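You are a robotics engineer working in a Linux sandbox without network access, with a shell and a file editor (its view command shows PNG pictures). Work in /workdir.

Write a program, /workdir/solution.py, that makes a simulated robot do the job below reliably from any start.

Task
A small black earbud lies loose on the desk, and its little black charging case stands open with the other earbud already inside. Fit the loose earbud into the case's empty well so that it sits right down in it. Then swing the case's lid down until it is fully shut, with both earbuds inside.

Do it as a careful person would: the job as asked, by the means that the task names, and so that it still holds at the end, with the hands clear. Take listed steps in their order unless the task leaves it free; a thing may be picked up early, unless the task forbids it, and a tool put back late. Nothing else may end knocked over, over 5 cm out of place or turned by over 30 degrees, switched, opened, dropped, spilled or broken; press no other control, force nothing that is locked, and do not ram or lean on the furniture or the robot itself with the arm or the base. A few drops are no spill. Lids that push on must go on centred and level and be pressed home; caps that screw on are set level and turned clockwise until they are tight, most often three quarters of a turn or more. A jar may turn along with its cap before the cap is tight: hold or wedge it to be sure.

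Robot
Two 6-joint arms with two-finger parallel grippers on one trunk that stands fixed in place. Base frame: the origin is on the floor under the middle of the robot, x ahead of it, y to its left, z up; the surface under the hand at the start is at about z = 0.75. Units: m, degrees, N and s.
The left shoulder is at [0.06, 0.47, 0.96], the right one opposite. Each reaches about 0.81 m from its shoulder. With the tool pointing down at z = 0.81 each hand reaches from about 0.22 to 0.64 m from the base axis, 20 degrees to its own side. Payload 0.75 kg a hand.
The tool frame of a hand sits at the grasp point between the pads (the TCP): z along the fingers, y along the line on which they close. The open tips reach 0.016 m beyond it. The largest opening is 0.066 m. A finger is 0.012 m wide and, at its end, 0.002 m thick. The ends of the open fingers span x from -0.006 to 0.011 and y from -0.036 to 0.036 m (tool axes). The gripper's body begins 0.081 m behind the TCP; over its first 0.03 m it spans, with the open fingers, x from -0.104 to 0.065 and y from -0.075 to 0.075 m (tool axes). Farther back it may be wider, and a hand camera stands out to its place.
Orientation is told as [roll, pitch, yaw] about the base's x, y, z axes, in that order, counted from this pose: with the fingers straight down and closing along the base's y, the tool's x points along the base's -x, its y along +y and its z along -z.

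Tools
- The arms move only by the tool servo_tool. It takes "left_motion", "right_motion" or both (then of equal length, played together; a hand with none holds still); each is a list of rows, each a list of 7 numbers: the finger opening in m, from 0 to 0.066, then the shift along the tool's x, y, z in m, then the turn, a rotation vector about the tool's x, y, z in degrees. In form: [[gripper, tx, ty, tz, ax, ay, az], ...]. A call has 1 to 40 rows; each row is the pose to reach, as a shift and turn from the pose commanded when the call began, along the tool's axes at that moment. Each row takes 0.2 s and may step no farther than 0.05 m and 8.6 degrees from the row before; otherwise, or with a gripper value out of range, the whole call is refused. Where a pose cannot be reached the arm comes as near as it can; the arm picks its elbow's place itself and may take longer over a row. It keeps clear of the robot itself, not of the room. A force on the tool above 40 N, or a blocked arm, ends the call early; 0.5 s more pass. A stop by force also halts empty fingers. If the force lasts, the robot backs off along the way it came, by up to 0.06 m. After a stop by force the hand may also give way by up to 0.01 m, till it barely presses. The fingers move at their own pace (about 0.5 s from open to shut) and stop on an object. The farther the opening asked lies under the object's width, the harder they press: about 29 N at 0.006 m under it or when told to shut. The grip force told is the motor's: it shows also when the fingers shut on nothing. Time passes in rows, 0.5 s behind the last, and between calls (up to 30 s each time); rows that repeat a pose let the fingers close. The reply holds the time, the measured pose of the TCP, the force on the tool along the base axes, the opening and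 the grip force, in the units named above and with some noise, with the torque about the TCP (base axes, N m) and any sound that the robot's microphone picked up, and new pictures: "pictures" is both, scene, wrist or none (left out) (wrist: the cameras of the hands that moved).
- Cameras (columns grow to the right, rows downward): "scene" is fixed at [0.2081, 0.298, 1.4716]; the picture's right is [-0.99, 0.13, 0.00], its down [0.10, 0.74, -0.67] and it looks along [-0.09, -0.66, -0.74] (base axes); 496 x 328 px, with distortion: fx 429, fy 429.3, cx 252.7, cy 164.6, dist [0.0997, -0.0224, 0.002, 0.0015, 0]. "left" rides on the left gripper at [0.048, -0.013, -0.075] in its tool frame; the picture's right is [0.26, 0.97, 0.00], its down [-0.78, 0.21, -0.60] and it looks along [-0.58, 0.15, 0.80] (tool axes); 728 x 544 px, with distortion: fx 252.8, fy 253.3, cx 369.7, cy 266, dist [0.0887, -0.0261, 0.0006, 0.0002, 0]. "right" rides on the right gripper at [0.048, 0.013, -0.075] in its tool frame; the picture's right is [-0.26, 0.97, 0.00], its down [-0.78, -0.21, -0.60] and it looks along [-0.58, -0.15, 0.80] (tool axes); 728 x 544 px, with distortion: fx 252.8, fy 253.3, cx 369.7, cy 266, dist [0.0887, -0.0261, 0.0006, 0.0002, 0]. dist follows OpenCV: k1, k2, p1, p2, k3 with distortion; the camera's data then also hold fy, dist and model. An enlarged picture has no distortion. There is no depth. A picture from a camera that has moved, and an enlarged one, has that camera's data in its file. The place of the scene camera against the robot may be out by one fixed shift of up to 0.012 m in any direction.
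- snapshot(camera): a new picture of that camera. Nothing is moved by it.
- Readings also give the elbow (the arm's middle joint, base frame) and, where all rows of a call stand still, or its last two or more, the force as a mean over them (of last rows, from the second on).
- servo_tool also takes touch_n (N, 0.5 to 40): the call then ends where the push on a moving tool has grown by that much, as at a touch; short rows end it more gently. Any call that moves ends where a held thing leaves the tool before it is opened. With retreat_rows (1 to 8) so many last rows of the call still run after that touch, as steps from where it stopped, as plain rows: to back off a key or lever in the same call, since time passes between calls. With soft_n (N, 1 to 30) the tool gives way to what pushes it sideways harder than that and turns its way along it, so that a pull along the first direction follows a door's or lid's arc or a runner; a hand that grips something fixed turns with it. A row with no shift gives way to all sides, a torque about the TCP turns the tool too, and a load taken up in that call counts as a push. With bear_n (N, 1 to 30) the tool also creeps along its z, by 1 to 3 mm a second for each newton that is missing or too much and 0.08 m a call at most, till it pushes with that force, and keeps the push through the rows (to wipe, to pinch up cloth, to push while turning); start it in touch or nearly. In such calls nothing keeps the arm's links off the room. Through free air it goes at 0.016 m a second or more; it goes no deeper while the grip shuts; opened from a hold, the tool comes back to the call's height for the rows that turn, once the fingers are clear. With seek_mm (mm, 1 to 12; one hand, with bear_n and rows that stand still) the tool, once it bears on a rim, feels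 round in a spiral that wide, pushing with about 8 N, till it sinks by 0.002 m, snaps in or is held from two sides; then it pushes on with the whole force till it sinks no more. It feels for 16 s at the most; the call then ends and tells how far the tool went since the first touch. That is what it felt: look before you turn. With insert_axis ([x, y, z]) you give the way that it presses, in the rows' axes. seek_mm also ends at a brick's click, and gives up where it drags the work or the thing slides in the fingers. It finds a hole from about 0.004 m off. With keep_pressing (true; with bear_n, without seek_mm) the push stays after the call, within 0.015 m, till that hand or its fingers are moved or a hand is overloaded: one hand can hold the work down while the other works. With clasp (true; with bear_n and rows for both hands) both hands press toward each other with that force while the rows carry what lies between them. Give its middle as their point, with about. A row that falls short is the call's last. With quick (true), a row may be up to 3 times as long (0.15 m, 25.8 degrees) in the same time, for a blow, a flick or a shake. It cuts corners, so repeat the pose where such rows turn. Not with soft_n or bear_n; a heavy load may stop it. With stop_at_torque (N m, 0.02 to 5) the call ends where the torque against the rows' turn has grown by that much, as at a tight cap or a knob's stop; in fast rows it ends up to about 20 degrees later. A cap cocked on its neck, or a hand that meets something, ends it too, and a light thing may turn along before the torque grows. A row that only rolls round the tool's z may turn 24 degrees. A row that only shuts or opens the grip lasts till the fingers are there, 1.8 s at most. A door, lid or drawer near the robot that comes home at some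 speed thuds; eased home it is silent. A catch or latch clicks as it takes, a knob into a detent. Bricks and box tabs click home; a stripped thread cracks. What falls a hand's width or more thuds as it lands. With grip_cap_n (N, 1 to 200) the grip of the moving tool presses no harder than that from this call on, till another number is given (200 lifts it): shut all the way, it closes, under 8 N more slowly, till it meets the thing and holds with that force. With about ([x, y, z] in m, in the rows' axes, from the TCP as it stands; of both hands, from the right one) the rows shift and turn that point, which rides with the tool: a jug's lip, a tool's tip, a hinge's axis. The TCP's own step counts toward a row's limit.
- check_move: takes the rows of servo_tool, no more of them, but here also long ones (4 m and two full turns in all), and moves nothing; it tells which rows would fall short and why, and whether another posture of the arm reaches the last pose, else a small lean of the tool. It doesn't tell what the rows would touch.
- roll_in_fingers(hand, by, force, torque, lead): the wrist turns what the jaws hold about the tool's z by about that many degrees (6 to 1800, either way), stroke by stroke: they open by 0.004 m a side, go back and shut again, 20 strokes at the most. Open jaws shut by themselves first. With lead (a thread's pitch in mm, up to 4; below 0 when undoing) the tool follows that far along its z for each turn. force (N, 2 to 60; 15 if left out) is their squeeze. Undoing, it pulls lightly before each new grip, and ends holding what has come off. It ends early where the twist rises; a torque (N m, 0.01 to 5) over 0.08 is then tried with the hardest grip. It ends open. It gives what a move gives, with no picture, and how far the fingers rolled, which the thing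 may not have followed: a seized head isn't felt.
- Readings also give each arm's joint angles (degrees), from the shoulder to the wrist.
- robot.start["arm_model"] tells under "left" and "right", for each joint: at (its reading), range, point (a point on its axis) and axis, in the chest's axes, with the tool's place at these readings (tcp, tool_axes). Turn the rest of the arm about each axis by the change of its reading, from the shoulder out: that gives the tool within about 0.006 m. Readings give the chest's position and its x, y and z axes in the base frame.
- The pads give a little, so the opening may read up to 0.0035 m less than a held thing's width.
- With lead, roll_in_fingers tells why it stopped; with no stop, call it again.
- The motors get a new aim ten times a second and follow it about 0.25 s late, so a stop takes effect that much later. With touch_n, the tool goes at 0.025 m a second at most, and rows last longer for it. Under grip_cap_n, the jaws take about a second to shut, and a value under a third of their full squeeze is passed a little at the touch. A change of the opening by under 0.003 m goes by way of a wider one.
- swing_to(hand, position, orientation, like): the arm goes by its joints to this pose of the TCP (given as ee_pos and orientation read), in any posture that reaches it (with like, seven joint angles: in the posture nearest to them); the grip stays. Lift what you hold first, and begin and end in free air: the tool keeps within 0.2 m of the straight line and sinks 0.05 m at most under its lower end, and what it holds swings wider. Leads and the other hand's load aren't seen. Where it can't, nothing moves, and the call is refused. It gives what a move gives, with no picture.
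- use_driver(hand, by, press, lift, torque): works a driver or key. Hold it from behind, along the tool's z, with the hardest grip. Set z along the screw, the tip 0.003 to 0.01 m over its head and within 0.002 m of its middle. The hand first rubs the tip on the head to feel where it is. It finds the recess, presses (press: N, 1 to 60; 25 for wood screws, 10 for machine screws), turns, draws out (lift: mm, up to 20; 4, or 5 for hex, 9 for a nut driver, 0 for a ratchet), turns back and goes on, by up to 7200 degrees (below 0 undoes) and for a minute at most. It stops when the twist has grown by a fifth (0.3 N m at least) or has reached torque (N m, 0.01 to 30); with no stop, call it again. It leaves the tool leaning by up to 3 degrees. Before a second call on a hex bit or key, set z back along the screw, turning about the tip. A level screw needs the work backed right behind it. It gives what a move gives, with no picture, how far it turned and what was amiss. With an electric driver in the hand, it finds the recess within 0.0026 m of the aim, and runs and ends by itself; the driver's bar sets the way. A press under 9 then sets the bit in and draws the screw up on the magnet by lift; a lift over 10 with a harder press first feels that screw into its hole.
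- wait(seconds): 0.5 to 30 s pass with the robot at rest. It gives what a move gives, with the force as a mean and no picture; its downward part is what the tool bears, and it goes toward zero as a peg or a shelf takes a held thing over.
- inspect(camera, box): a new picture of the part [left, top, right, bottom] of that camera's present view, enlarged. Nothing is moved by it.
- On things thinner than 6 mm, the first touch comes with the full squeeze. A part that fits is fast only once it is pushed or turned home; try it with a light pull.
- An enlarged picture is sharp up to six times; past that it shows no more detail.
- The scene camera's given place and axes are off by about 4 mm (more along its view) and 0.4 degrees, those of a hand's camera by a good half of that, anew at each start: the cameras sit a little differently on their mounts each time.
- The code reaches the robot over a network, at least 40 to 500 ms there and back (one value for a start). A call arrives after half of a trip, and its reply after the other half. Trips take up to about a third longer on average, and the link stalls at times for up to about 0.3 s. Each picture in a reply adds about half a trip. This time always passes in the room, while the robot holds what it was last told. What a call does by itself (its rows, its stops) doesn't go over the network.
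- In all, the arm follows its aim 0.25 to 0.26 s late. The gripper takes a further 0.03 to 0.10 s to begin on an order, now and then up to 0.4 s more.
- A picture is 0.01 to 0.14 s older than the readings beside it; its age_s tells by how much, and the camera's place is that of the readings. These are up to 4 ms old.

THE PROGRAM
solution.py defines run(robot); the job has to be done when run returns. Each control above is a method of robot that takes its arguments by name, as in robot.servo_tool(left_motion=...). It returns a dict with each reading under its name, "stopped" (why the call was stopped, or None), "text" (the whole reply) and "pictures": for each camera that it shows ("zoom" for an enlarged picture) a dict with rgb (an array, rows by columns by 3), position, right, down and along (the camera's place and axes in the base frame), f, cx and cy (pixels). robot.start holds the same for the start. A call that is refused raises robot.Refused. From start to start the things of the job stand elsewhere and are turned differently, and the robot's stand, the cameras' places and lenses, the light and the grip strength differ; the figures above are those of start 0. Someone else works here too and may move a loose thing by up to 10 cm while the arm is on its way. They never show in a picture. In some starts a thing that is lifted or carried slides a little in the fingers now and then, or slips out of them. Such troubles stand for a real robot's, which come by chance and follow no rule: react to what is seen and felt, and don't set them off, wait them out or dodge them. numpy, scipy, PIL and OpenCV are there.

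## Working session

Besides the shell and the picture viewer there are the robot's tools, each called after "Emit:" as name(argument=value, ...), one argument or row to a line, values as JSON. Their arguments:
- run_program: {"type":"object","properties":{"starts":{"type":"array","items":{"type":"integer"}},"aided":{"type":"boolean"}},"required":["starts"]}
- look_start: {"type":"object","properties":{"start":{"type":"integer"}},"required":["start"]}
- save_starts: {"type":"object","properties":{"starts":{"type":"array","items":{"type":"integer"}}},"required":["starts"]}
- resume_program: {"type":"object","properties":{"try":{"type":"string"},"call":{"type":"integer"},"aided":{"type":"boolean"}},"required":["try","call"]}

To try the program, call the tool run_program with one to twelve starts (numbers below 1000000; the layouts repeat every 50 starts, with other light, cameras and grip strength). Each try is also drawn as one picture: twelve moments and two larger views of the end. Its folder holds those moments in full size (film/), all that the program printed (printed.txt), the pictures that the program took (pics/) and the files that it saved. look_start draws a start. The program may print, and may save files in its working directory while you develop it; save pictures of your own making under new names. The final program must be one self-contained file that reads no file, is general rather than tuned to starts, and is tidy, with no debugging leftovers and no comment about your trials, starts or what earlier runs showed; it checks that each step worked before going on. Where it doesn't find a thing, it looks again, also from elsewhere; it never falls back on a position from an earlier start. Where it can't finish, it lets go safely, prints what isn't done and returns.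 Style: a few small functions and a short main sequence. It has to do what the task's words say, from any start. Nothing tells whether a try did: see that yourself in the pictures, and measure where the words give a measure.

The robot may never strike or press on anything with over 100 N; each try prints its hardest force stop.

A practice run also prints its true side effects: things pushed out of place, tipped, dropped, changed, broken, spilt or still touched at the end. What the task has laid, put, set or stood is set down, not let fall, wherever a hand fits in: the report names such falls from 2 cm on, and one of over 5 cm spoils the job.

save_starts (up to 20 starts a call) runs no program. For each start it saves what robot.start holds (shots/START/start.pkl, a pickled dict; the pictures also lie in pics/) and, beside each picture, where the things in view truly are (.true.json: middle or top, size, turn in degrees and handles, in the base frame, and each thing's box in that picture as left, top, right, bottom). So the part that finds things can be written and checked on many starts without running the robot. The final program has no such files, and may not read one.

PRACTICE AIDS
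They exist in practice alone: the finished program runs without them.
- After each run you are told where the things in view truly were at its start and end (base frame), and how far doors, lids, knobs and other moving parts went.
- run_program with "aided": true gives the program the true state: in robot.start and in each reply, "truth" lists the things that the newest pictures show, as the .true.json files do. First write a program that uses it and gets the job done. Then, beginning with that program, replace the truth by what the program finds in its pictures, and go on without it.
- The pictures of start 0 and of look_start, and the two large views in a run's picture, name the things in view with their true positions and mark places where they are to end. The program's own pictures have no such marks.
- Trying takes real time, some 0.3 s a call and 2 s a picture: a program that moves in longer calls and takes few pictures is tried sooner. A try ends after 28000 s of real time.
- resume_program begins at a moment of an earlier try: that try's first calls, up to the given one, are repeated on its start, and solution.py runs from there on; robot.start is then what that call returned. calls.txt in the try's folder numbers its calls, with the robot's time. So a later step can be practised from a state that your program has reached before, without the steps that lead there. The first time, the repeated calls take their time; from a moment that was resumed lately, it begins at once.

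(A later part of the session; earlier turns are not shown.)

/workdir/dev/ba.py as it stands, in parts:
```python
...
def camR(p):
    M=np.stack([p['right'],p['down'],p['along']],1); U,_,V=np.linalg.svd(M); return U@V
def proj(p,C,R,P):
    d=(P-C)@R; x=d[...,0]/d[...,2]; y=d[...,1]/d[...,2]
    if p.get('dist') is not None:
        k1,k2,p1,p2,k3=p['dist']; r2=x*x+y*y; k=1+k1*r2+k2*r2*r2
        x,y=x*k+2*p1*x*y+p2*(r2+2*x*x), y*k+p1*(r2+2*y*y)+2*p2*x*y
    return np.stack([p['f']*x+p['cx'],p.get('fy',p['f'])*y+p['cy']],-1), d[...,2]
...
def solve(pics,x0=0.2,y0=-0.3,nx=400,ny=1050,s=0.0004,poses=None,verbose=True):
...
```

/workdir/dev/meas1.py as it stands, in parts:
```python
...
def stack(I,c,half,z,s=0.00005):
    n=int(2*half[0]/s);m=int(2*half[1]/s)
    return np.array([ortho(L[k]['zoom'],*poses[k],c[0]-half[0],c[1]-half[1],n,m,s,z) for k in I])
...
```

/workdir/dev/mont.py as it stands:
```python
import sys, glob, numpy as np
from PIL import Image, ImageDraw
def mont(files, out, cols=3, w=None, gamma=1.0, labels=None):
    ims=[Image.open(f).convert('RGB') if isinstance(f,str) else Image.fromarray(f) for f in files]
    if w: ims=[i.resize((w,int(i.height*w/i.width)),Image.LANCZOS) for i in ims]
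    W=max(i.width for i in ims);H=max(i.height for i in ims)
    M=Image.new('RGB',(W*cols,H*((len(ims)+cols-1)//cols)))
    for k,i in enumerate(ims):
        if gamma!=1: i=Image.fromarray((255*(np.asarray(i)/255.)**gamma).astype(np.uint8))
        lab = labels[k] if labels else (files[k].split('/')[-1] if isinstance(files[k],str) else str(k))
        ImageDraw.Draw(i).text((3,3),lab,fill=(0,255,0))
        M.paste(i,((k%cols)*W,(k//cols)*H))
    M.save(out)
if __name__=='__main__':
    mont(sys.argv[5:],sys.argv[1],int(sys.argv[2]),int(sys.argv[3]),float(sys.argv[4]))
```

```bash
cd /workdir; cat > dev/kin.py <<'E'
import numpy as np
from scipy.spatial.transform import Rotation as Rot
R0 = np.diag([-1.0, 1.0, -1.0])
def rot_of(rpy): return Rot.from_euler('xyz', rpy, degrees=True).as_matrix() @ R0
JI=[0,1,3,4,5,6]
def fk(m,q):
    R=np.eye(3);t=np.zeros(3);ax=[];pt=[]
    for k,j in enumerate(JI):
        a=R@np.array(m['axis'][j]);a/=np.linalg.norm(a);p=R@np.array(m['point'][j])+t;ax.append(a);pt.append(p)
        D=Rot.from_rotvec(a*np.radians(q[k]-m['at'][j])).as_matrix();R=D@R;t=D@(t-p)+p
    P=R@np.array(m['tcp'])+t;Rt=R@Rot.from_matrix(np.array(m['tool_axes']).T).as_matrix()
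    J=np.array([np.r_[np.cross(a,P-p),a] for a,p in zip(ax,pt)]).T
    return P+[0,0,0.96],Rt,J
def ik(m,q,p,R):
    q=np.array(q,float)
    for _ in range(6):
        P,Rt,J=fk(m,q); q+=np.degrees(np.linalg.solve(J,np.r_[p-P,Rot.from_matrix(R@Rt.T).as_rotvec()]))
    return q
E
cat > dev/t_j.py <<'E'
import pickle,sys,numpy as np,cv2
sys.path.insert(0,'dev')
from kin import *
np.set_printoptions(precision=2,suppress=True,linewidth=200)
rows=[]
for run in ['007_start2','007_start5']:
    log,M=pickle.load(open(f'runs/{run}/log.pkl','rb'));m=M['right']
    Q=[];C=[];E=[]
    for l in log:
        r=l['read'];q=np.array(r['right_joint angles'])[JI];P,R,J=fk(m,q);E.append(P-r['right_ee_pos'])
        Q.append(ik(m,q,np.array(r['right_ee_pos']),rot_of(r['right_orientation'])));C.append(ik(m,q,*l['cmd']))
    Q=np.array(Q);C=np.array(C);print(np.abs(E).max(0)*1e3)
    im=np.full((6*150,len(log)*4+20,3),255,'u1')
    for j in range(6):
        y0=75+150*j;cv2.line(im,(0,y0),(im.shape[1],y0),(200,200,200))
        for d in(-1,1):cv2.line(im,(0,y0+d*30),(im.shape[1],y0+d*30),(230,230,230))
        for k,l in enumerate(log):
            cv2.circle(im,(10+4*k,int(y0-30*(C[k,j]-Q[k,j]))),2,(0,0,255) if l['tag']=='wait' else (0,0,0),-1)
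            if k: cv2.line(im,(10+4*k,y0),(10+4*k,int(y0-30*np.clip(Q[k,j]-Q[k-1,j],-2,2))),(0,180,0),1)
    rows.append(im)
    if run=='007_start2':
        for k in range(50,75): print(log[k]['tag'],log[k]['read']['t'],(log[k]['cmd'][0]-log[k]['read']['right_ee_pos'])*1e3,C[k]-Q[k],Q[k]-Q[k-1],log[k]['read']['right_wrist_force'])
cv2.imwrite('pics/m.png',np.hstack(rows))
E
python3 dev/t_j.py
```

```text
[0.76 0.58 0.73]
step 69.1 [ 0.1  1.9 11. ] [-0.07 -1.69  0.21  0.51  0.08 -0.46] [-0.03 -0.02 -0.07  0.04  0.22  0.05] [4.7, 7.2, -7.2]
step 69.9 [ 0.4  2.6 11.5] [-0.06 -1.62 -0.03  0.51  0.25 -0.44] [-0.02 -0.39  0.06  0.    0.33 -0.02] [4.0, 6.6, -7.7]
step 70.6 [ 1.4  4.2 13. ] [-0.08 -1.72 -0.22  0.56  0.1  -0.48] [ 0.02 -0.21  0.01 -0.05  0.65  0.04] [0.1, 0.5, -8.4]
step 71.4 [ 1.9  4.4 13.9] [-0.1  -1.81 -0.28  0.52  0.11 -0.48] [ 0.03 -0.22 -0.12  0.04  0.48  0.  ] [-1.5, -1.1, -10.2]
step 72.2 [ 1.1  3.7 13.1] [-0.08 -1.79 -0.12  0.55  0.07 -0.47] [-0.03 -0.32 -0.35 -0.03  0.54 -0.01] [-0.9, 1.5, -8.5]
step 72.9 [ 1.2  4.  13.8] [-0.04 -1.75 -0.34  0.49  0.34 -0.4 ] [-0.04 -0.34  0.02  0.06  0.23 -0.07] [1.4, 1.1, -8.3]
step 73.7 [ 1.8  4.9 13.3] [-0.07 -1.56 -0.54  0.55  0.26 -0.46] [ 0.03 -0.49 -0.01 -0.06  0.58  0.06] [-1.0, -1.4, -10.2]
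step 74.5 [ 1.6  4.6 14.1] [-0.07 -1.68 -0.52  0.55  0.36 -0.45] [-0.   -0.17 -0.23  0.    0.4  -0.  ] [-0.3, -0.8, -9.8]
wait 75.5 [ 1.4  4.2 13.6] [-0.08 -1.7  -0.38  0.55  0.24 -0.46] [ 0.01  0.02 -0.14  0.    0.13  0.01] [-0.5, -1.5, -9.2]
wait 77.1 [ 1.4  4.  13.1] [-0.11 -1.6  -0.43  0.58  0.32 -0.51] [ 0.03 -0.1   0.05 -0.03 -0.08  0.05] [0.0, 0.5, -8.2]
wait 79.7 [ 1.   3.2 12. ] [-0.09 -1.58 -0.2   0.52  0.16 -0.46] [-0.01 -0.02 -0.22  0.06  0.16 -0.05] [1.0, 1.0, -7.1]
wait 84.3 [ 0.4  2.5 10.8] [-0.06 -1.48 -0.09  0.49  0.17 -0.32] [-0.03 -0.1  -0.11  0.02 -0.01 -0.14] [3.3, 3.0, -6.4]
step 85.0 [0.1 2.1 7.6] [-0.07 -1.17  0.14  0.53 -0.23 -0.35] [ 0.01 -0.02 -0.02 -0.04 -0.1   0.03] [5.2, 7.4, -2.1]
step 85.8 [-0.6  0.7  4.7] [-0.07 -0.88  0.34  0.47 -0.27 -0.33] [ 0.    0.01  0.    0.06 -0.46 -0.02] [4.0, 5.7, 0.1]
step 86.6 [-1.1 -0.5  1.6] [-0.12 -0.49  0.43  0.52 -0.25 -0.4 ] [ 0.05 -0.08  0.11 -0.04 -0.52  0.08] [3.6, 6.8, 2.1]
step 87.3 [-2.  -1.5 -1.2] [-0.1  -0.22  0.63  0.53 -0.36 -0.38] [-0.03  0.03 -0.01 -0.01 -0.39 -0.02] [3.3, 3.9, 4.8]
step 88.1 [-2.4 -2.  -3.2] [-0.09  0.08  0.59  0.54 -0.27 -0.38] [-0.01  0.    0.22 -0.01 -0.59  0.  ] [2.6, 4.4, 5.4]
step 88.9 [-2.6 -2.5 -4.6] [-0.09  0.27  0.61  0.51 -0.25 -0.37] [ 0.    0.12  0.16  0.03 -0.51 -0.01] [1.2, 3.2, 6.1]
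step 89.6 [-2.6 -2.6 -4.5] [-0.1   0.25  0.62  0.51 -0.24 -0.38] [ 0.01  0.33  0.17 -0.   -0.5   0.01] [1.6, 3.4, 6.2]
step 90.4 [-2.7 -2.6 -4.6] [-0.09  0.26  0.63  0.52 -0.26 -0.38] [-0.01  0.31  0.16 -0.   -0.47 -0.01] [2.8, 2.5, 6.3]
wait 91.5 [-2.6 -2.4 -4.3] [-0.08  0.27  0.56  0.52 -0.19 -0.38] [-0.   -0.    0.07 -0.   -0.07 -0.  ] [1.1, 2.6, 6.3]
wait 93.1 [-2.5 -2.1 -4. ] [-0.1   0.24  0.54  0.58 -0.23 -0.43] [ 0.02  0.03  0.02 -0.07  0.03  0.05] [0.9, 1.1, 5.2]
wait 95.6 [-2.2 -1.7 -3.1] [-0.06  0.19  0.41  0.48 -0.1  -0.34] [-0.04  0.05  0.13  0.1  -0.12 -0.09] [0.4, 0.5, 4.0]
wait 100.2 [-1.8 -1.2 -2.6] [-0.1   0.19  0.29  0.55 -0.07 -0.41] [ 0.04 -0.    0.12 -0.07 -0.03  0.07] [-0.8, -0.7, 3.5]
rand 101.0 [-0.39 -0.56  3.72] [-0.01 -0.72  0.32  0.03 -0.01 -0.27] [-0.    0.01  0.27 -0.2  -0.02 -0.19] [5.2, 8.4, 0.5]
[0.77 0.75 0.92]
```

View /workdir/pics/m.png

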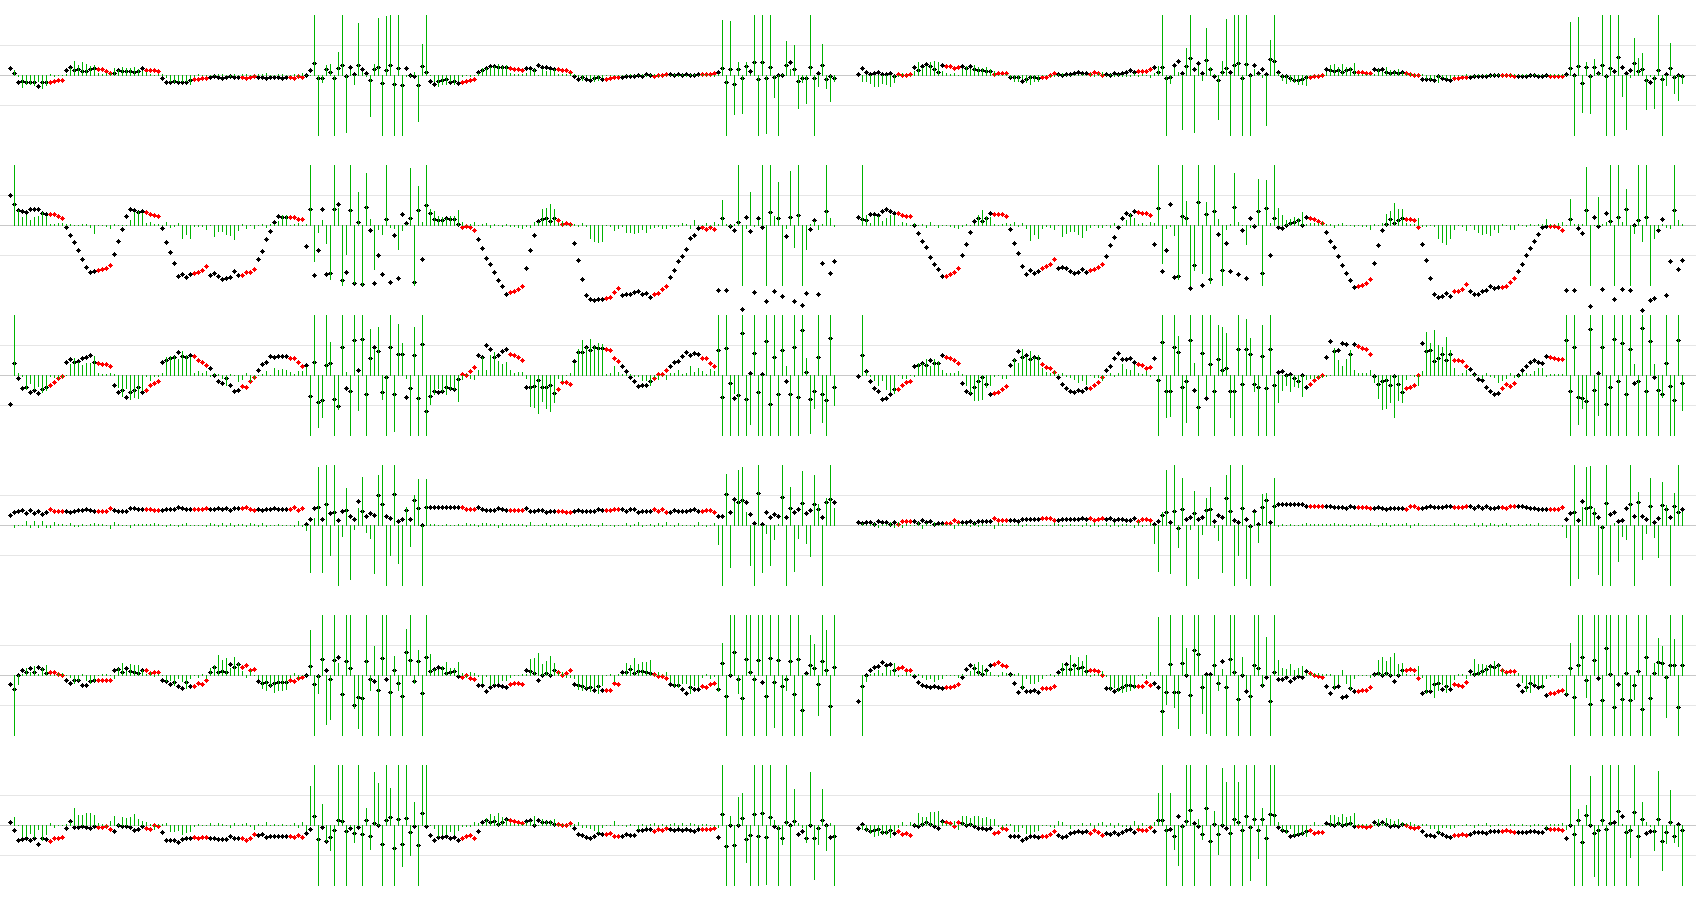

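```bash
cd /workdir; python3 -c "
import pickle,sys,cv2,numpy as np
sys.path.insert(0,'dev')
from mont import mont
L=pickle.load(open('runs/006_start2/log.pkl','rb'))
print([l['read']['right_opening'] for l in L[26:]])
def grid(im):
    im=im.copy()
    for x in range(0,im.shape[1],50):
        for y in range(0,im.shape[0],50): cv2.circle(im,(x,y),1 if (x%100 or y%100) else 2,(0,255,255),-1)
    return im
mont([grid(L[26]['full']['rgb']),grid(L[27]['full']['rgb']),grid(L[27]['zoom']['rgb']),grid(L[29]['zoom']['rgb'])],'pics/m.png',2,None,0.6)
"
```

```text
[0.066, 0.0402, 0.0242, 0.016, 0.0081, 0.0]
```

View /workdir/pics/m.png

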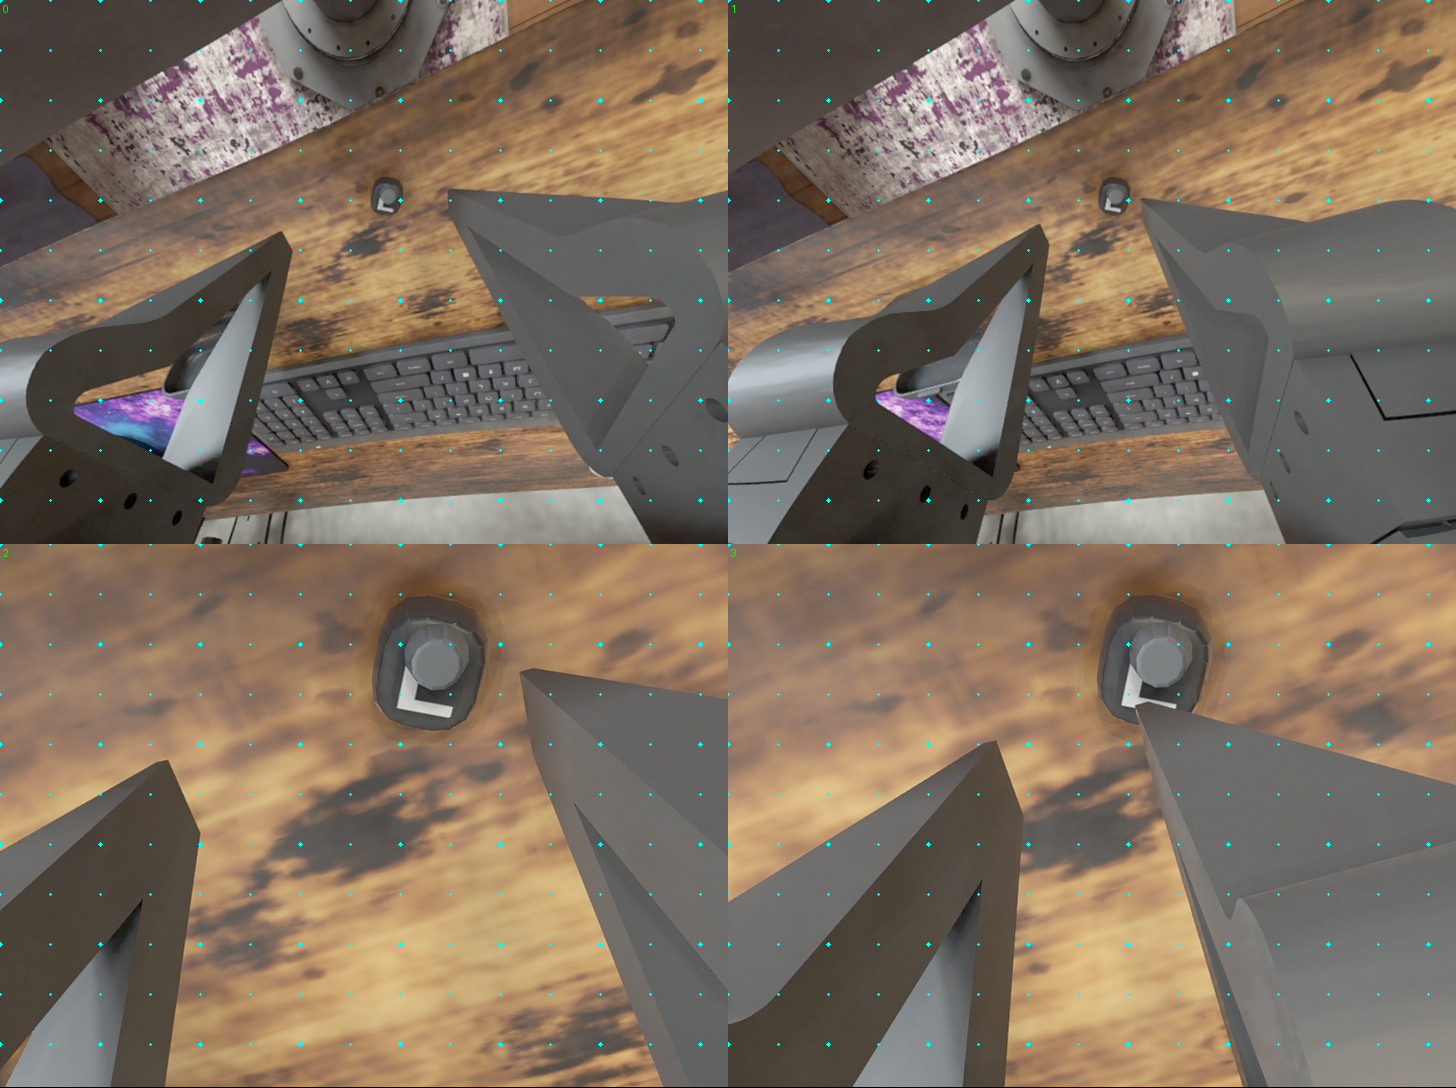

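```bash
cd /workdir; cat > dev/t_f.py <<'E'
import pickle,sys,numpy as np,cv2
sys.path.insert(0,'dev')
from ba import *
from kin import *
np.set_printoptions(precision=2,suppress=True,linewidth=200)
L=pickle.load(open('runs/006_start2/log.pkl','rb'))
def camtool(l):
    R=rot_of(l['read']['right_orientation']);p=np.array(l['read']['right_ee_pos']);return R.T@(l['full']['position']-p),R.T@camR(l['full'])
C=np.mean([camtool(l)[0] for l in L],0);R=Rot.from_matrix([camtool(l)[1] for l in L]).mean().as_matrix();print(C*1e3,R.round(4).tolist())
F={'A':[(26,'full',-1,282,231),(27,'full',-1,312,224),(27,'zoom',-1,167,216),(29,'zoom',-1,268,197),(26,'full',1,449,190),(27,'full',1,414,199),(27,'zoom',1,521,129),(29,'zoom',1,408,163)],
'B':[(27,'zoom',-1,200,289),(29,'zoom',-1,296,272),(27,'zoom',1,532,205),(26,'full',-1,292,251)],
'C':[(27,'zoom',-1,156,218),(27,'zoom',1,533,124),(29,'zoom',-1,257,199),(29,'zoom',1,420,158)],
'D':[(27,'zoom',-1,142,356),(27,'zoom',1,574,258),(29,'zoom',-1,254,336)],
'E':[(26,'full',-1,213,483),(27,'full',-1,263,473),(26,'full',1,598,449),(27,'full',1,523,452)],
'F':[(26,'full',-1,74,408),(27,'full',-1,146,395)],
'G':[(26,'full',-1,233,485),(27,'full',-1,279,477),(26,'full',1,588,462)],
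'H':[(26,'full',-1,150,322),(26,'full',1,528,232),(29,'zoom',-1,44,461),(29,'zoom',1,500,373)],
'I':[(26,'full',-1,27,400),(27,'full',-1,106,385),(27,'full',1,566,360)]}
K=list(F)
def res(x):
    r=[]
    for i,k in enumerate(K):
        for n,kind,s,u,v in F[k]:
            P=x[3*i:3*i+3].copy();P[1]=s*(P[1]+L[n]['read']['right_opening']*500)+x[-1]
            r+=list(proj(L[n][kind],C,R,P*1e-3)[0]-[u,v])
    return r
s=least_squares(res,np.zeros(3*len(K)+1));print(np.array(s.fun));print('y0',s.x[-1])
for i,k in enumerate(K):print(k,s.x[3*i:3*i+3])
for st in [0,1,2,3]:
    S=pickle.load(open(f'shots/{st}/start.pkl','rb'))
    for h in ['left','right']:
        Rr=rot_of(S[h+'_orientation']);p=S['pictures'][h];print(st,h,Rr.T@(p['position']-S[h+'_ee_pos'])*1e3,(Rr.T@camR(p)).round(3).ravel().tolist(),p['f'],p['cx'],p['cy'])
E
python3 dev/t_f.py
```

```text
[ 47.65  12.8  -74.59] [[-0.2575, -0.7756, -0.5764], [0.9663, -0.2067, -0.1535], [-0.0001, -0.5965, 0.8026]]
[  0.79   0.1    0.11   0.04   0.36   0.81  -2.07   0.68  -2.72   0.13  -2.37   0.13  -1.11   0.03   0.77  -0.89  -0.07  -1.86  -2.17  -1.99   0.15   4.14   1.52  -0.59   1.     0.01  -1.23   0.59
  -2.     0.     0.41  -0.23   0.63  -0.28  -0.23   0.86  -1.24  -0.46  -0.16  -0.41   0.54   3.03  -0.12  -1.91   0.01  -0.31  -0.02  -0.12   0.02   0.11   0.2    2.13   0.64   4.42  -0.3   -5.53
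  18.45  -6.09  20.29   4.15  -2.22   3.25  -5.68  -3.49   3.91  17.81   2.05  20.08  -3.97 -28.52]
y0 -1.825972997610064
A [ 7.15  0.34 18.84]
B [-2.59  0.13 18.67]
C [ 7.17  1.69 19.18]
D [0.98 2.07 0.49]
E [-18.45   8.04 -54.24]
F [ 17.93   8.17 -53.69]
G [-27.16   8.69 -53.03]
H [ 17.44   5.7  -34.95]
I [ 21.66   8.11 -56.79]
0 left [ 46.81 -12.55 -75.05] [0.257, -0.774, -0.579, 0.966, 0.208, 0.152, 0.003, -0.598, 0.801] 252.8 369.7 266.0
0 right [ 47.    12.28 -74.47] [-0.255, -0.775, -0.578, 0.967, -0.205, -0.153, 0.0, -0.598, 0.801] 252.8 369.7 266.0
1 left [ 48.53 -12.64 -75.16] [0.256, -0.775, -0.577, 0.967, 0.206, 0.152, 0.001, -0.597, 0.802] 252.8 369.7 266.0
1 right [ 48.2   12.69 -74.53] [-0.256, -0.776, -0.577, 0.967, -0.204, -0.154, 0.001, -0.597, 0.802] 252.8 369.7 266.0
2 left [ 47.65 -11.75 -74.9 ] [0.255, -0.777, -0.576, 0.967, 0.203, 0.153, -0.002, -0.596, 0.803] 252.8 369.7 266.0
2 right [ 47.6   13.26 -74.36] [-0.257, -0.776, -0.576, 0.966, -0.208, -0.152, -0.002, -0.596, 0.803] 252.8 369.7 266.0
3 left [ 48.1  -13.36 -75.23] [0.257, -0.776, -0.577, 0.966, 0.207, 0.152, 0.002, -0.596, 0.803] 252.8 369.7 266.0
3 right [ 47.63  12.35 -74.41] [-0.256, -0.775, -0.577, 0.967, -0.204, -0.155, 0.002, -0.598, 0.802] 252.8 369.7 266.0
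```

```bash
cd /workdir; cat > dev/meas2.py <<'E'
import pickle,sys,numpy as np,cv2
sys.path.insert(0,'dev')
from ba import *
from mont import mont
L=pickle.load(open('runs/006_start2/log.pkl','rb')); poses=pickle.load(open('runs/006_start2/poses.pkl','rb'))
def local(k,o,yaw,z,half,s):
    # image with local x to the right and local y up (mm)
    u,v=np.meshgrid(np.arange(-half[0],half[0],s),-np.arange(-half[1],half[1],s))
    P=np.stack([u,v,0*u+z],-1)*1e-3@Rot.from_euler('z',yaw,degrees=True).as_matrix().T+o
    uv,d=proj(L[k]['zoom'],*poses[k],P)
    return cv2.remap(L[k]['zoom']['rgb'],uv[...,0].astype('f4'),uv[...,1].astype('f4'),cv2.INTER_CUBIC)
def grid(im,half,s,step=2):
    im=im.copy()
    for x in np.arange(-40,41,step):
        for y in np.arange(-40,41,step): cv2.circle(im,(int(round((x+half[0])/s)),int(round((half[1]-y)/s))),1 if x and y else 2,(0,255,255),-1)
    return im
if __name__=='__main__':
    o=np.array([0.245,-0.0113,0.75]);h=(10,10);s=0.04
    ims=[grid(np.median([local(k,o,59.5,z,h,s) for k in range(14,26)],0).astype('u1'),h,s) for z in(12.15,11.0,18.0)]
    ims+=[cv2.resize(L[k]['zoom']['rgb'][y:y+340,x:x+340],(500,500),interpolation=cv2.INTER_CUBIC) for k,x,y in[(15,190,30),(20,260,50),(23,150,100)]]
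    mont(ims,'pics/m.png',3,None,0.6)
E
python3 dev/meas2.py
```

```text
(no output)
```

View /workdir/pics/m.png

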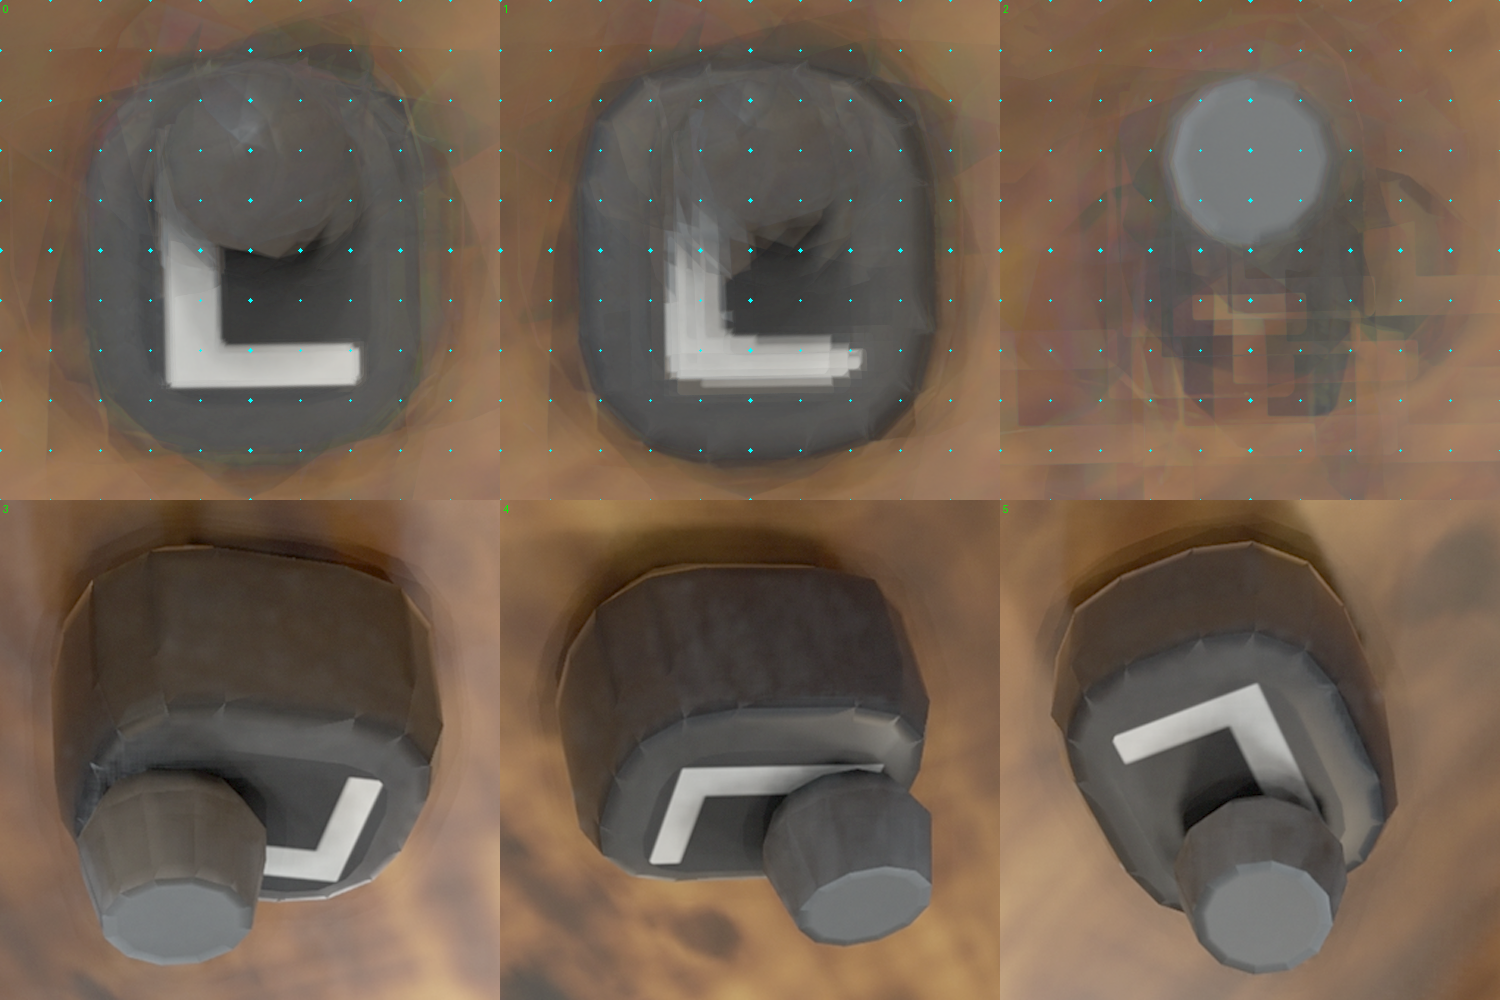

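```bash
cd /workdir; cat > dev/meas3.py <<'E'
import sys; sys.path.insert(0,'dev')
from meas2 import *
o=np.array([0.2798,-0.1470,0.75]);I=[0,1,2,3,4,6,9,10,11,12]
def med(z,c,h,s): 
    oo=o+Rot.from_euler('z',-88,degrees=True).apply([c[0]*1e-3,c[1]*1e-3,0])
    return grid(np.median([local(k,oo,-88,z,h,s) for k in I],0).astype('u1'),h,s)
a=med(19,(0,0),(34,18),0.05)
b=[med(12.1,(0,0),(6,6),0.025),med(16.1,(15,0),(12,12),0.05),med(9,(-15,0),(12,12),0.05)]
M=np.zeros((1200,1440,3),'u1');M[:720,:1360]=a;M[720:]=np.hstack(b)
mont([M],'pics/m.png',1,None,0.55)
E
python3 dev/meas3.py
```

```text
(no output)
```

View /workdir/pics/m.png

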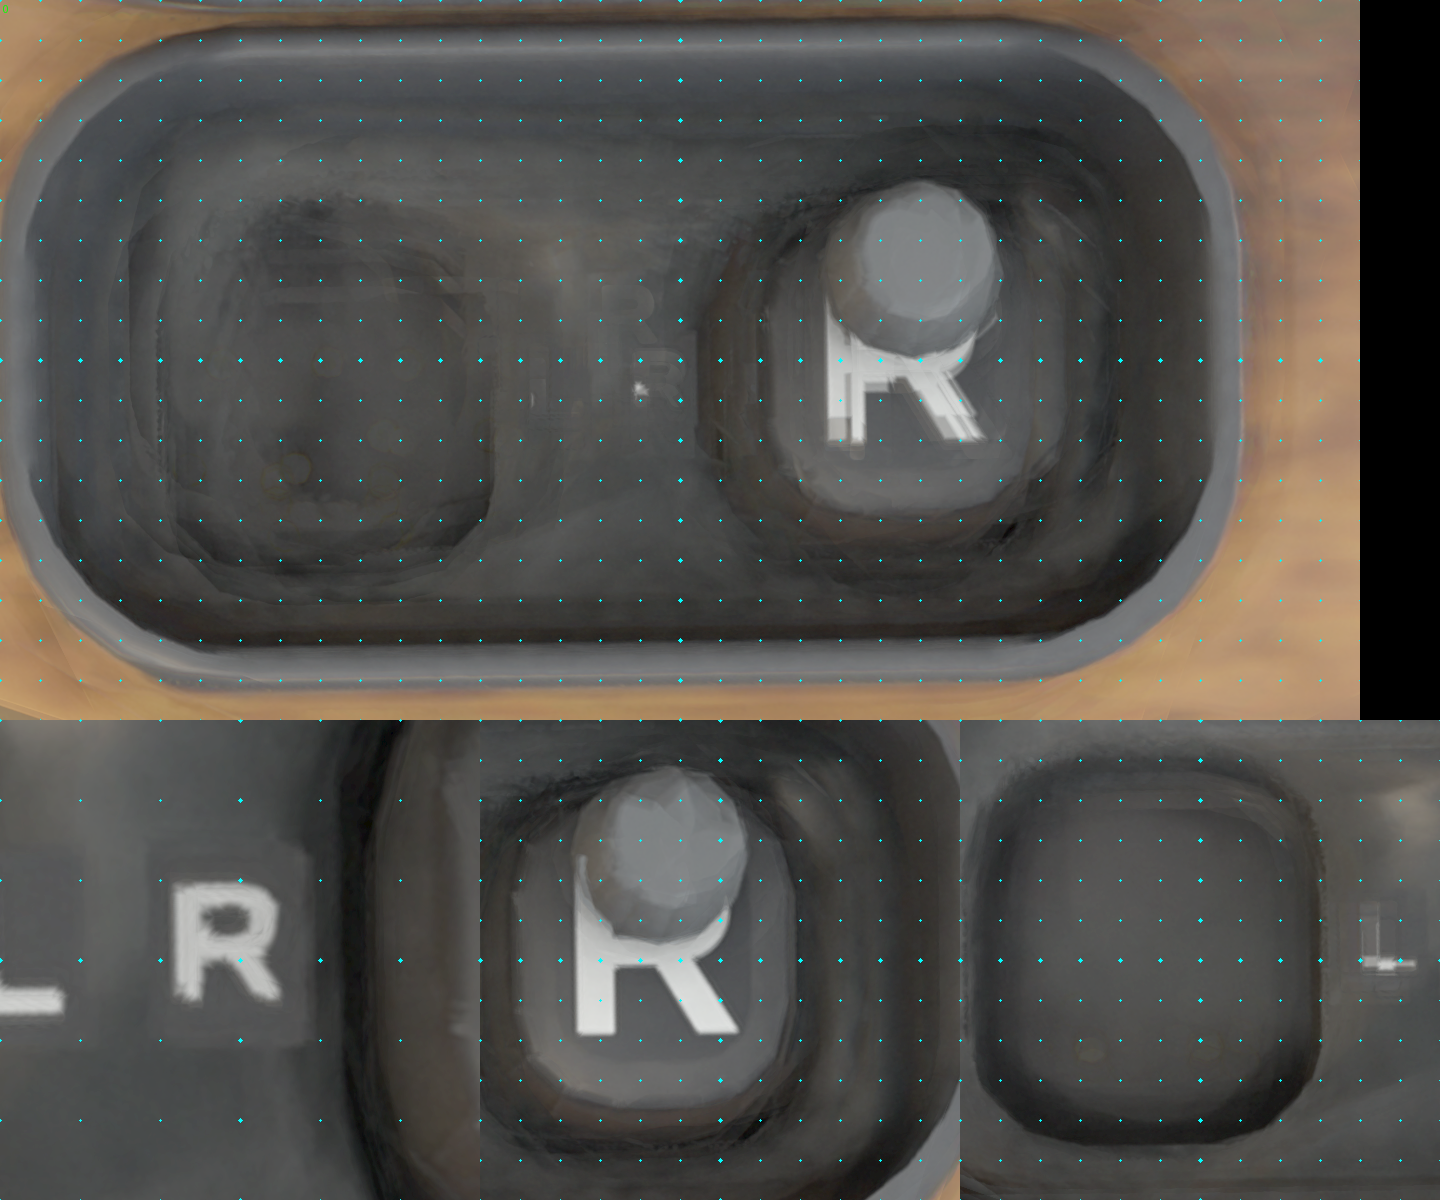

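```bash
cd /workdir; cat > dev/vis0.py <<'E'
import numpy as np, cv2
from scipy.spatial.transform import Rotation as Rot
def pose(R=None,p=(0,0,0)):
    T=np.eye(4);T[:3,3]=p
    if R is not None:T[:3,:3]=R
    return T
def turn(*rv): return Rot.from_rotvec(rv,degrees=True).as_matrix()
def carry(T,P): return np.asarray(P)@T[:3,:3].T+T[:3,3]
class View:
    def __init__(s,pic,C=None,R=None):
        s.rgb=pic['rgb'];s.pic=pic
        s.C=np.array(pic['position'])*1000 if C is None else C
        s.R=Rot.from_matrix(np.stack([pic['right'],pic['down'],pic['along']],1)).as_matrix() if R is None else R
        s.tone=np.log(cv2.GaussianBlur(s.rgb.astype('f4'),(0,0),1.0)+25)
    def project(s,P):
        d=(P-s.C)@s.R;z=np.maximum(d[...,2],5);x=d[...,0]/z;y=d[...,1]/z
        if s.pic.get('dist') is not None:
            k1,k2,p1,p2,_=s.pic['dist'];r2=x*x+y*y;q=np.minimum(r2,3.3);k=1+k1*q+k2*q*q
            x,y=x*k+2*p1*x*y+p2*(r2+2*x*x),y*k+p1*(r2+2*y*y)+2*p2*x*y
        return np.stack([s.pic['f']*x+s.pic['cx'],s.pic.get('fy',s.pic['f'])*y+s.pic['cy']],-1)
def sample(img,uv): return cv2.remap(img,uv[...,0].astype('f4'),uv[...,1].astype('f4'),cv2.INTER_LINEAR,borderMode=cv2.BORDER_REPLICATE)
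def outline(view,T,parts,step=5,hide=()):
    """parts: (points, solid, sign, weight)."""
    h,w=view.rgb.shape[:2];cover=np.zeros((h,w),'u1');out=[];base=np.cumsum([0]+[len(p[0]) for p in parts])
    for P in hide: cv2.fillConvexPoly(cover,cv2.convexHull(view.project(P).astype('i4')),1)
    for k in reversed(range(len(parts))):
        P,solid,sign,weight=parts[k];uv=view.project(carry(T,P)).astype('f4')
        i=cv2.convexHull(uv,returnPoints=False)[:,0] if solid else np.arange(len(P))
        if cv2.contourArea(uv[i],True)<0:i=i[::-1]
        j=np.roll(i,-1);d=uv[j]-uv[i];ln=np.linalg.norm(d,axis=1)+1e-9;run=np.r_[0,np.cumsum(ln)]
        s=np.arange(step/2,run[-1],step);e=np.searchsorted(run,s)-1;t=(s-run[e])/ln[e];q=uv[i[e]]+t[:,None]*d[e];n=np.c_[d[e,1],-d[e,0]]/ln[e,None]
        ok=(q>4).all(1)&(q<[w-5,h-5]).all(1)
        for off in(-3,0,3):
            u=np.clip(q+off*n,0,[w-1,h-1]).astype(int);ok&=cover[u[:,1],u[:,0]]==0
        if weight:out.append(np.c_[base[k]+i[e],base[k]+j[e],t,n,np.full(len(t),sign),np.full(len(t),weight),np.full(len(t),k)][ok])
        cv2.fillPoly(cover,[uv[i].round().astype('i4')],1)
    return np.vstack(out)
def points(parts,o):
    V=np.vstack([p[0] for p in parts]);return V[o[:,0].astype(int)]*(1-o[:,2:3])+V[o[:,1].astype(int)]*o[:,2:3]
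def edges(view,uv,n,sign,reach):
    s=np.arange(-reach-2,reach+2.01,0.5);prof=sample(view.tone,uv[:,None]+s[None,:,None]*n[:,None])
    g=prof[:,:-4]-prof[:,4:];s=s[2:-2]
    g=np.where(sign[:,None]==0,np.abs(g).max(2),g[...,0]*sign[:,None])
    k=np.clip(np.argmax(g*np.exp(-0.5*(s/reach)**2),1),2,len(s)-3);r=np.arange(len(k))
    for _ in range(3): k=np.clip(k+(g[r,k+1]>g[r,k])-(g[r,k-1]>g[r,k]).astype(int),1,len(s)-2)
    a,b,c=g[r,k-1],g[r,k],g[r,k+1]
    return s[k]+0.5*np.clip(0.5*(a-c)/np.minimum(a-2*b+c,-1e-6),-1,1),np.clip(b/0.12,0,1)**2
def draw(view,T,parts,hide=(),gamma=0.6,reach=3):
    im=(255*(view.rgb/255.)**gamma).astype('u1');o=outline(view,T,parts,hide=hide);uv=view.project(carry(T,points(parts,o)))
    d,w=edges(view,uv,o[:,3:5],o[:,5],reach)
    for q,dd,ww in zip(uv,d,w):cv2.circle(im,(int(round(q[0])),int(round(q[1]))),1,(0,255,0) if abs(dd)<1.2 and ww>0.2 else (255,0,0) if ww>0.2 else (0,100,255),-1)
    return im
E
cat > dev/fitmodel.py <<'E'
import sys,pickle; sys.path.insert(0,'dev')
from vis0 import *
from mont import mont
L=pickle.load(open('runs/006_start2/log.pkl','rb')); poses=pickle.load(open('runs/006_start2/poses.pkl','rb'))
def V(k): return View(L[k]['zoom'],poses[k][0]*1000,poses[k][1])
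def flat(xy,z): xy=np.reshape(xy,(-1,2));return np.c_[xy,np.full(len(xy),z)]
def quad(q): q=np.reshape(q,(-1,2));return np.vstack([q,q[::-1]*[-1,1],-q,q[::-1]*[1,-1]])
def circle(r,z,c,n=12,ph=0): t=np.radians(ph)+np.arange(n)*2*np.pi/n;return flat(np.c_[np.cos(t),np.sin(t)]*r+c,z)
def multi(build,par,views,fixed=(),sched=(10,8,5,4,3,3,2,2,2),prior=1.0):
    K=[k for k in par if k not in fixed];sz=[np.size(par[k]) for k in K];x0=np.concatenate([np.ravel(par[k]) for k in K]).astype(float);x=x0.copy()
    def un(x):
        d=dict(par)
        for k,v in zip(K,np.split(x,np.cumsum(sz)[:-1])):d[k]=v if np.ndim(par[k]) else v[0]
        return d
    for reach in sched:
        T,parts=build(un(x));D=[]
        for v in views:
            o=outline(v,T,parts);uv=v.project(carry(T,points(parts,o)));d,w=edges(v,uv,o[:,3:5],o[:,5],reach);D.append((o,uv+d[:,None]*o[:,3:5],w*o[:,6]))
        def res(x):
            T,parts=build(un(x));return np.concatenate([((v.project(carry(T,points(parts,o)))-q)*o[:,3:5]).sum(1) for v,(o,q,w) in zip(views,D)])
        w=np.concatenate([d[2] for d in D]);r=res(x);J=np.array([(res(x+1e-3*e)-r)/1e-3 for e in np.eye(len(x))]).T;dx=0*x
        for _ in range(5):
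            W=w/(1+((r+J@dx)/(reach/3))**2);dx=-np.linalg.solve(J.T@(W[:,None]*J)+prior*np.eye(len(x)),J.T@(W*r)+prior*(x-x0))
        x+=dx
    kk=np.concatenate([d[0][:,7] for d in D]);print('per part: med|r|, mean w',[(int(k),round(float(np.median(np.abs(r[kk==k]))),2),round(float(w[kk==k].mean()),2)) for k in np.unique(kk)])
    return un(x)
def show(p):
    for k,v in p.items():print(k,np.round(v,2).tolist(),end='; ')
    print()
def budparts(p):
    Q=quad(p['q']);r=lambda v:flat(Q*[v[0]/8,v[1]/9],v[2])
    l=p['L'];Lp=flat([l[0],l[1],l[2],l[1],l[2],l[3],l[4],l[3],l[4],5.5,l[0],5.5],p['Lz'])
    top=circle(p['t2'][0],p['t2'][1],p['tc'],12,p['ph'])
    return [(np.vstack([r(p['r0']),r([8,9,p['z1']]),r(p['r2']),r([5.5,6.5,12])]),True,-1,1),(Lp,False,1,1),
      (np.vstack([circle(*p['t0'],p['tc'],12,p['ph']),circle(*p['t1'],p['tc'],12,p['ph']),top]),True,0,1)]
def bud(p):
    return pose(turn(0,0,p['yaw']),[*p['c'],750]),budparts(p)
if __name__=='__main__':
    par=dict(c=[245.5,-11.6],yaw=59.5,q=[7.9,2.6,7.0,6.0,4.9,8.0,2.1,8.9],r0=[7.3,8.3,0],z1=6.5,r2=[7,8,11],L=[-3.3,-4.8,4.4,-3.15,-1.15],Lz=12.15,tc=[0,4.3],t0=[3.6,12.5],t1=[4.1,14],t2=[3.15,18],ph=0)
    views=[V(k) for k in range(14,26)]
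    par=multi(bud,par,views);show(par);par=multi(bud,par,views);show(par);pickle.dump(par,open('dev/budpar.pkl','wb'))
    T,parts=bud(par);ims=[]
    for v in views[:8]:
        u=v.project(carry(T,[0,0,9])).astype(int);x=np.clip(u[0]-190,0,728-380);y=np.clip(u[1]-190,0,543-380);ims.append(draw(v,T,parts)[y:y+380,x:x+380])
    mont(ims,'pics/m.png',4)
E
python3 dev/fitmodel.py
```

```text
per part: med|r|, mean w [(0, 1.47, 0.8), (1, 0.97, 0.99), (2, 1.05, 0.92)]
c [245.35, -11.28]; yaw 60.48; q [7.74, 3.42, 6.96, 6.08, 4.98, 8.06, 2.03, 8.8]; r0 [7.0, 8.19, 0.65]; z1 5.7; r2 [7.5, 8.41, 10.63]; L [-3.77, -5.24, 4.11, -3.51, -1.46]; Lz 11.98; tc [-0.1, 3.93]; t0 [3.46, 12.08]; t1 [4.43, 13.97]; t2 [3.47, 17.83]; ph -0.4; 
per part: med|r|, mean w [(0, 1.22, 0.85), (1, 0.98, 0.98), (2, 1.05, 0.92)]
c [245.3, -11.25]; yaw 60.48; q [7.79, 3.16, 7.05, 5.83, 4.7, 8.08, 1.6, 8.64]; r0 [7.25, 8.32, 1.7]; z1 4.21; r2 [7.48, 8.63, 10.62]; L [-3.77, -5.3, 4.1, -3.57, -1.46]; Lz 11.98; tc [-0.1, 3.87]; t0 [3.47, 12.08]; t1 [4.43, 13.98]; t2 [3.47, 17.83]; ph -0.57; 
```

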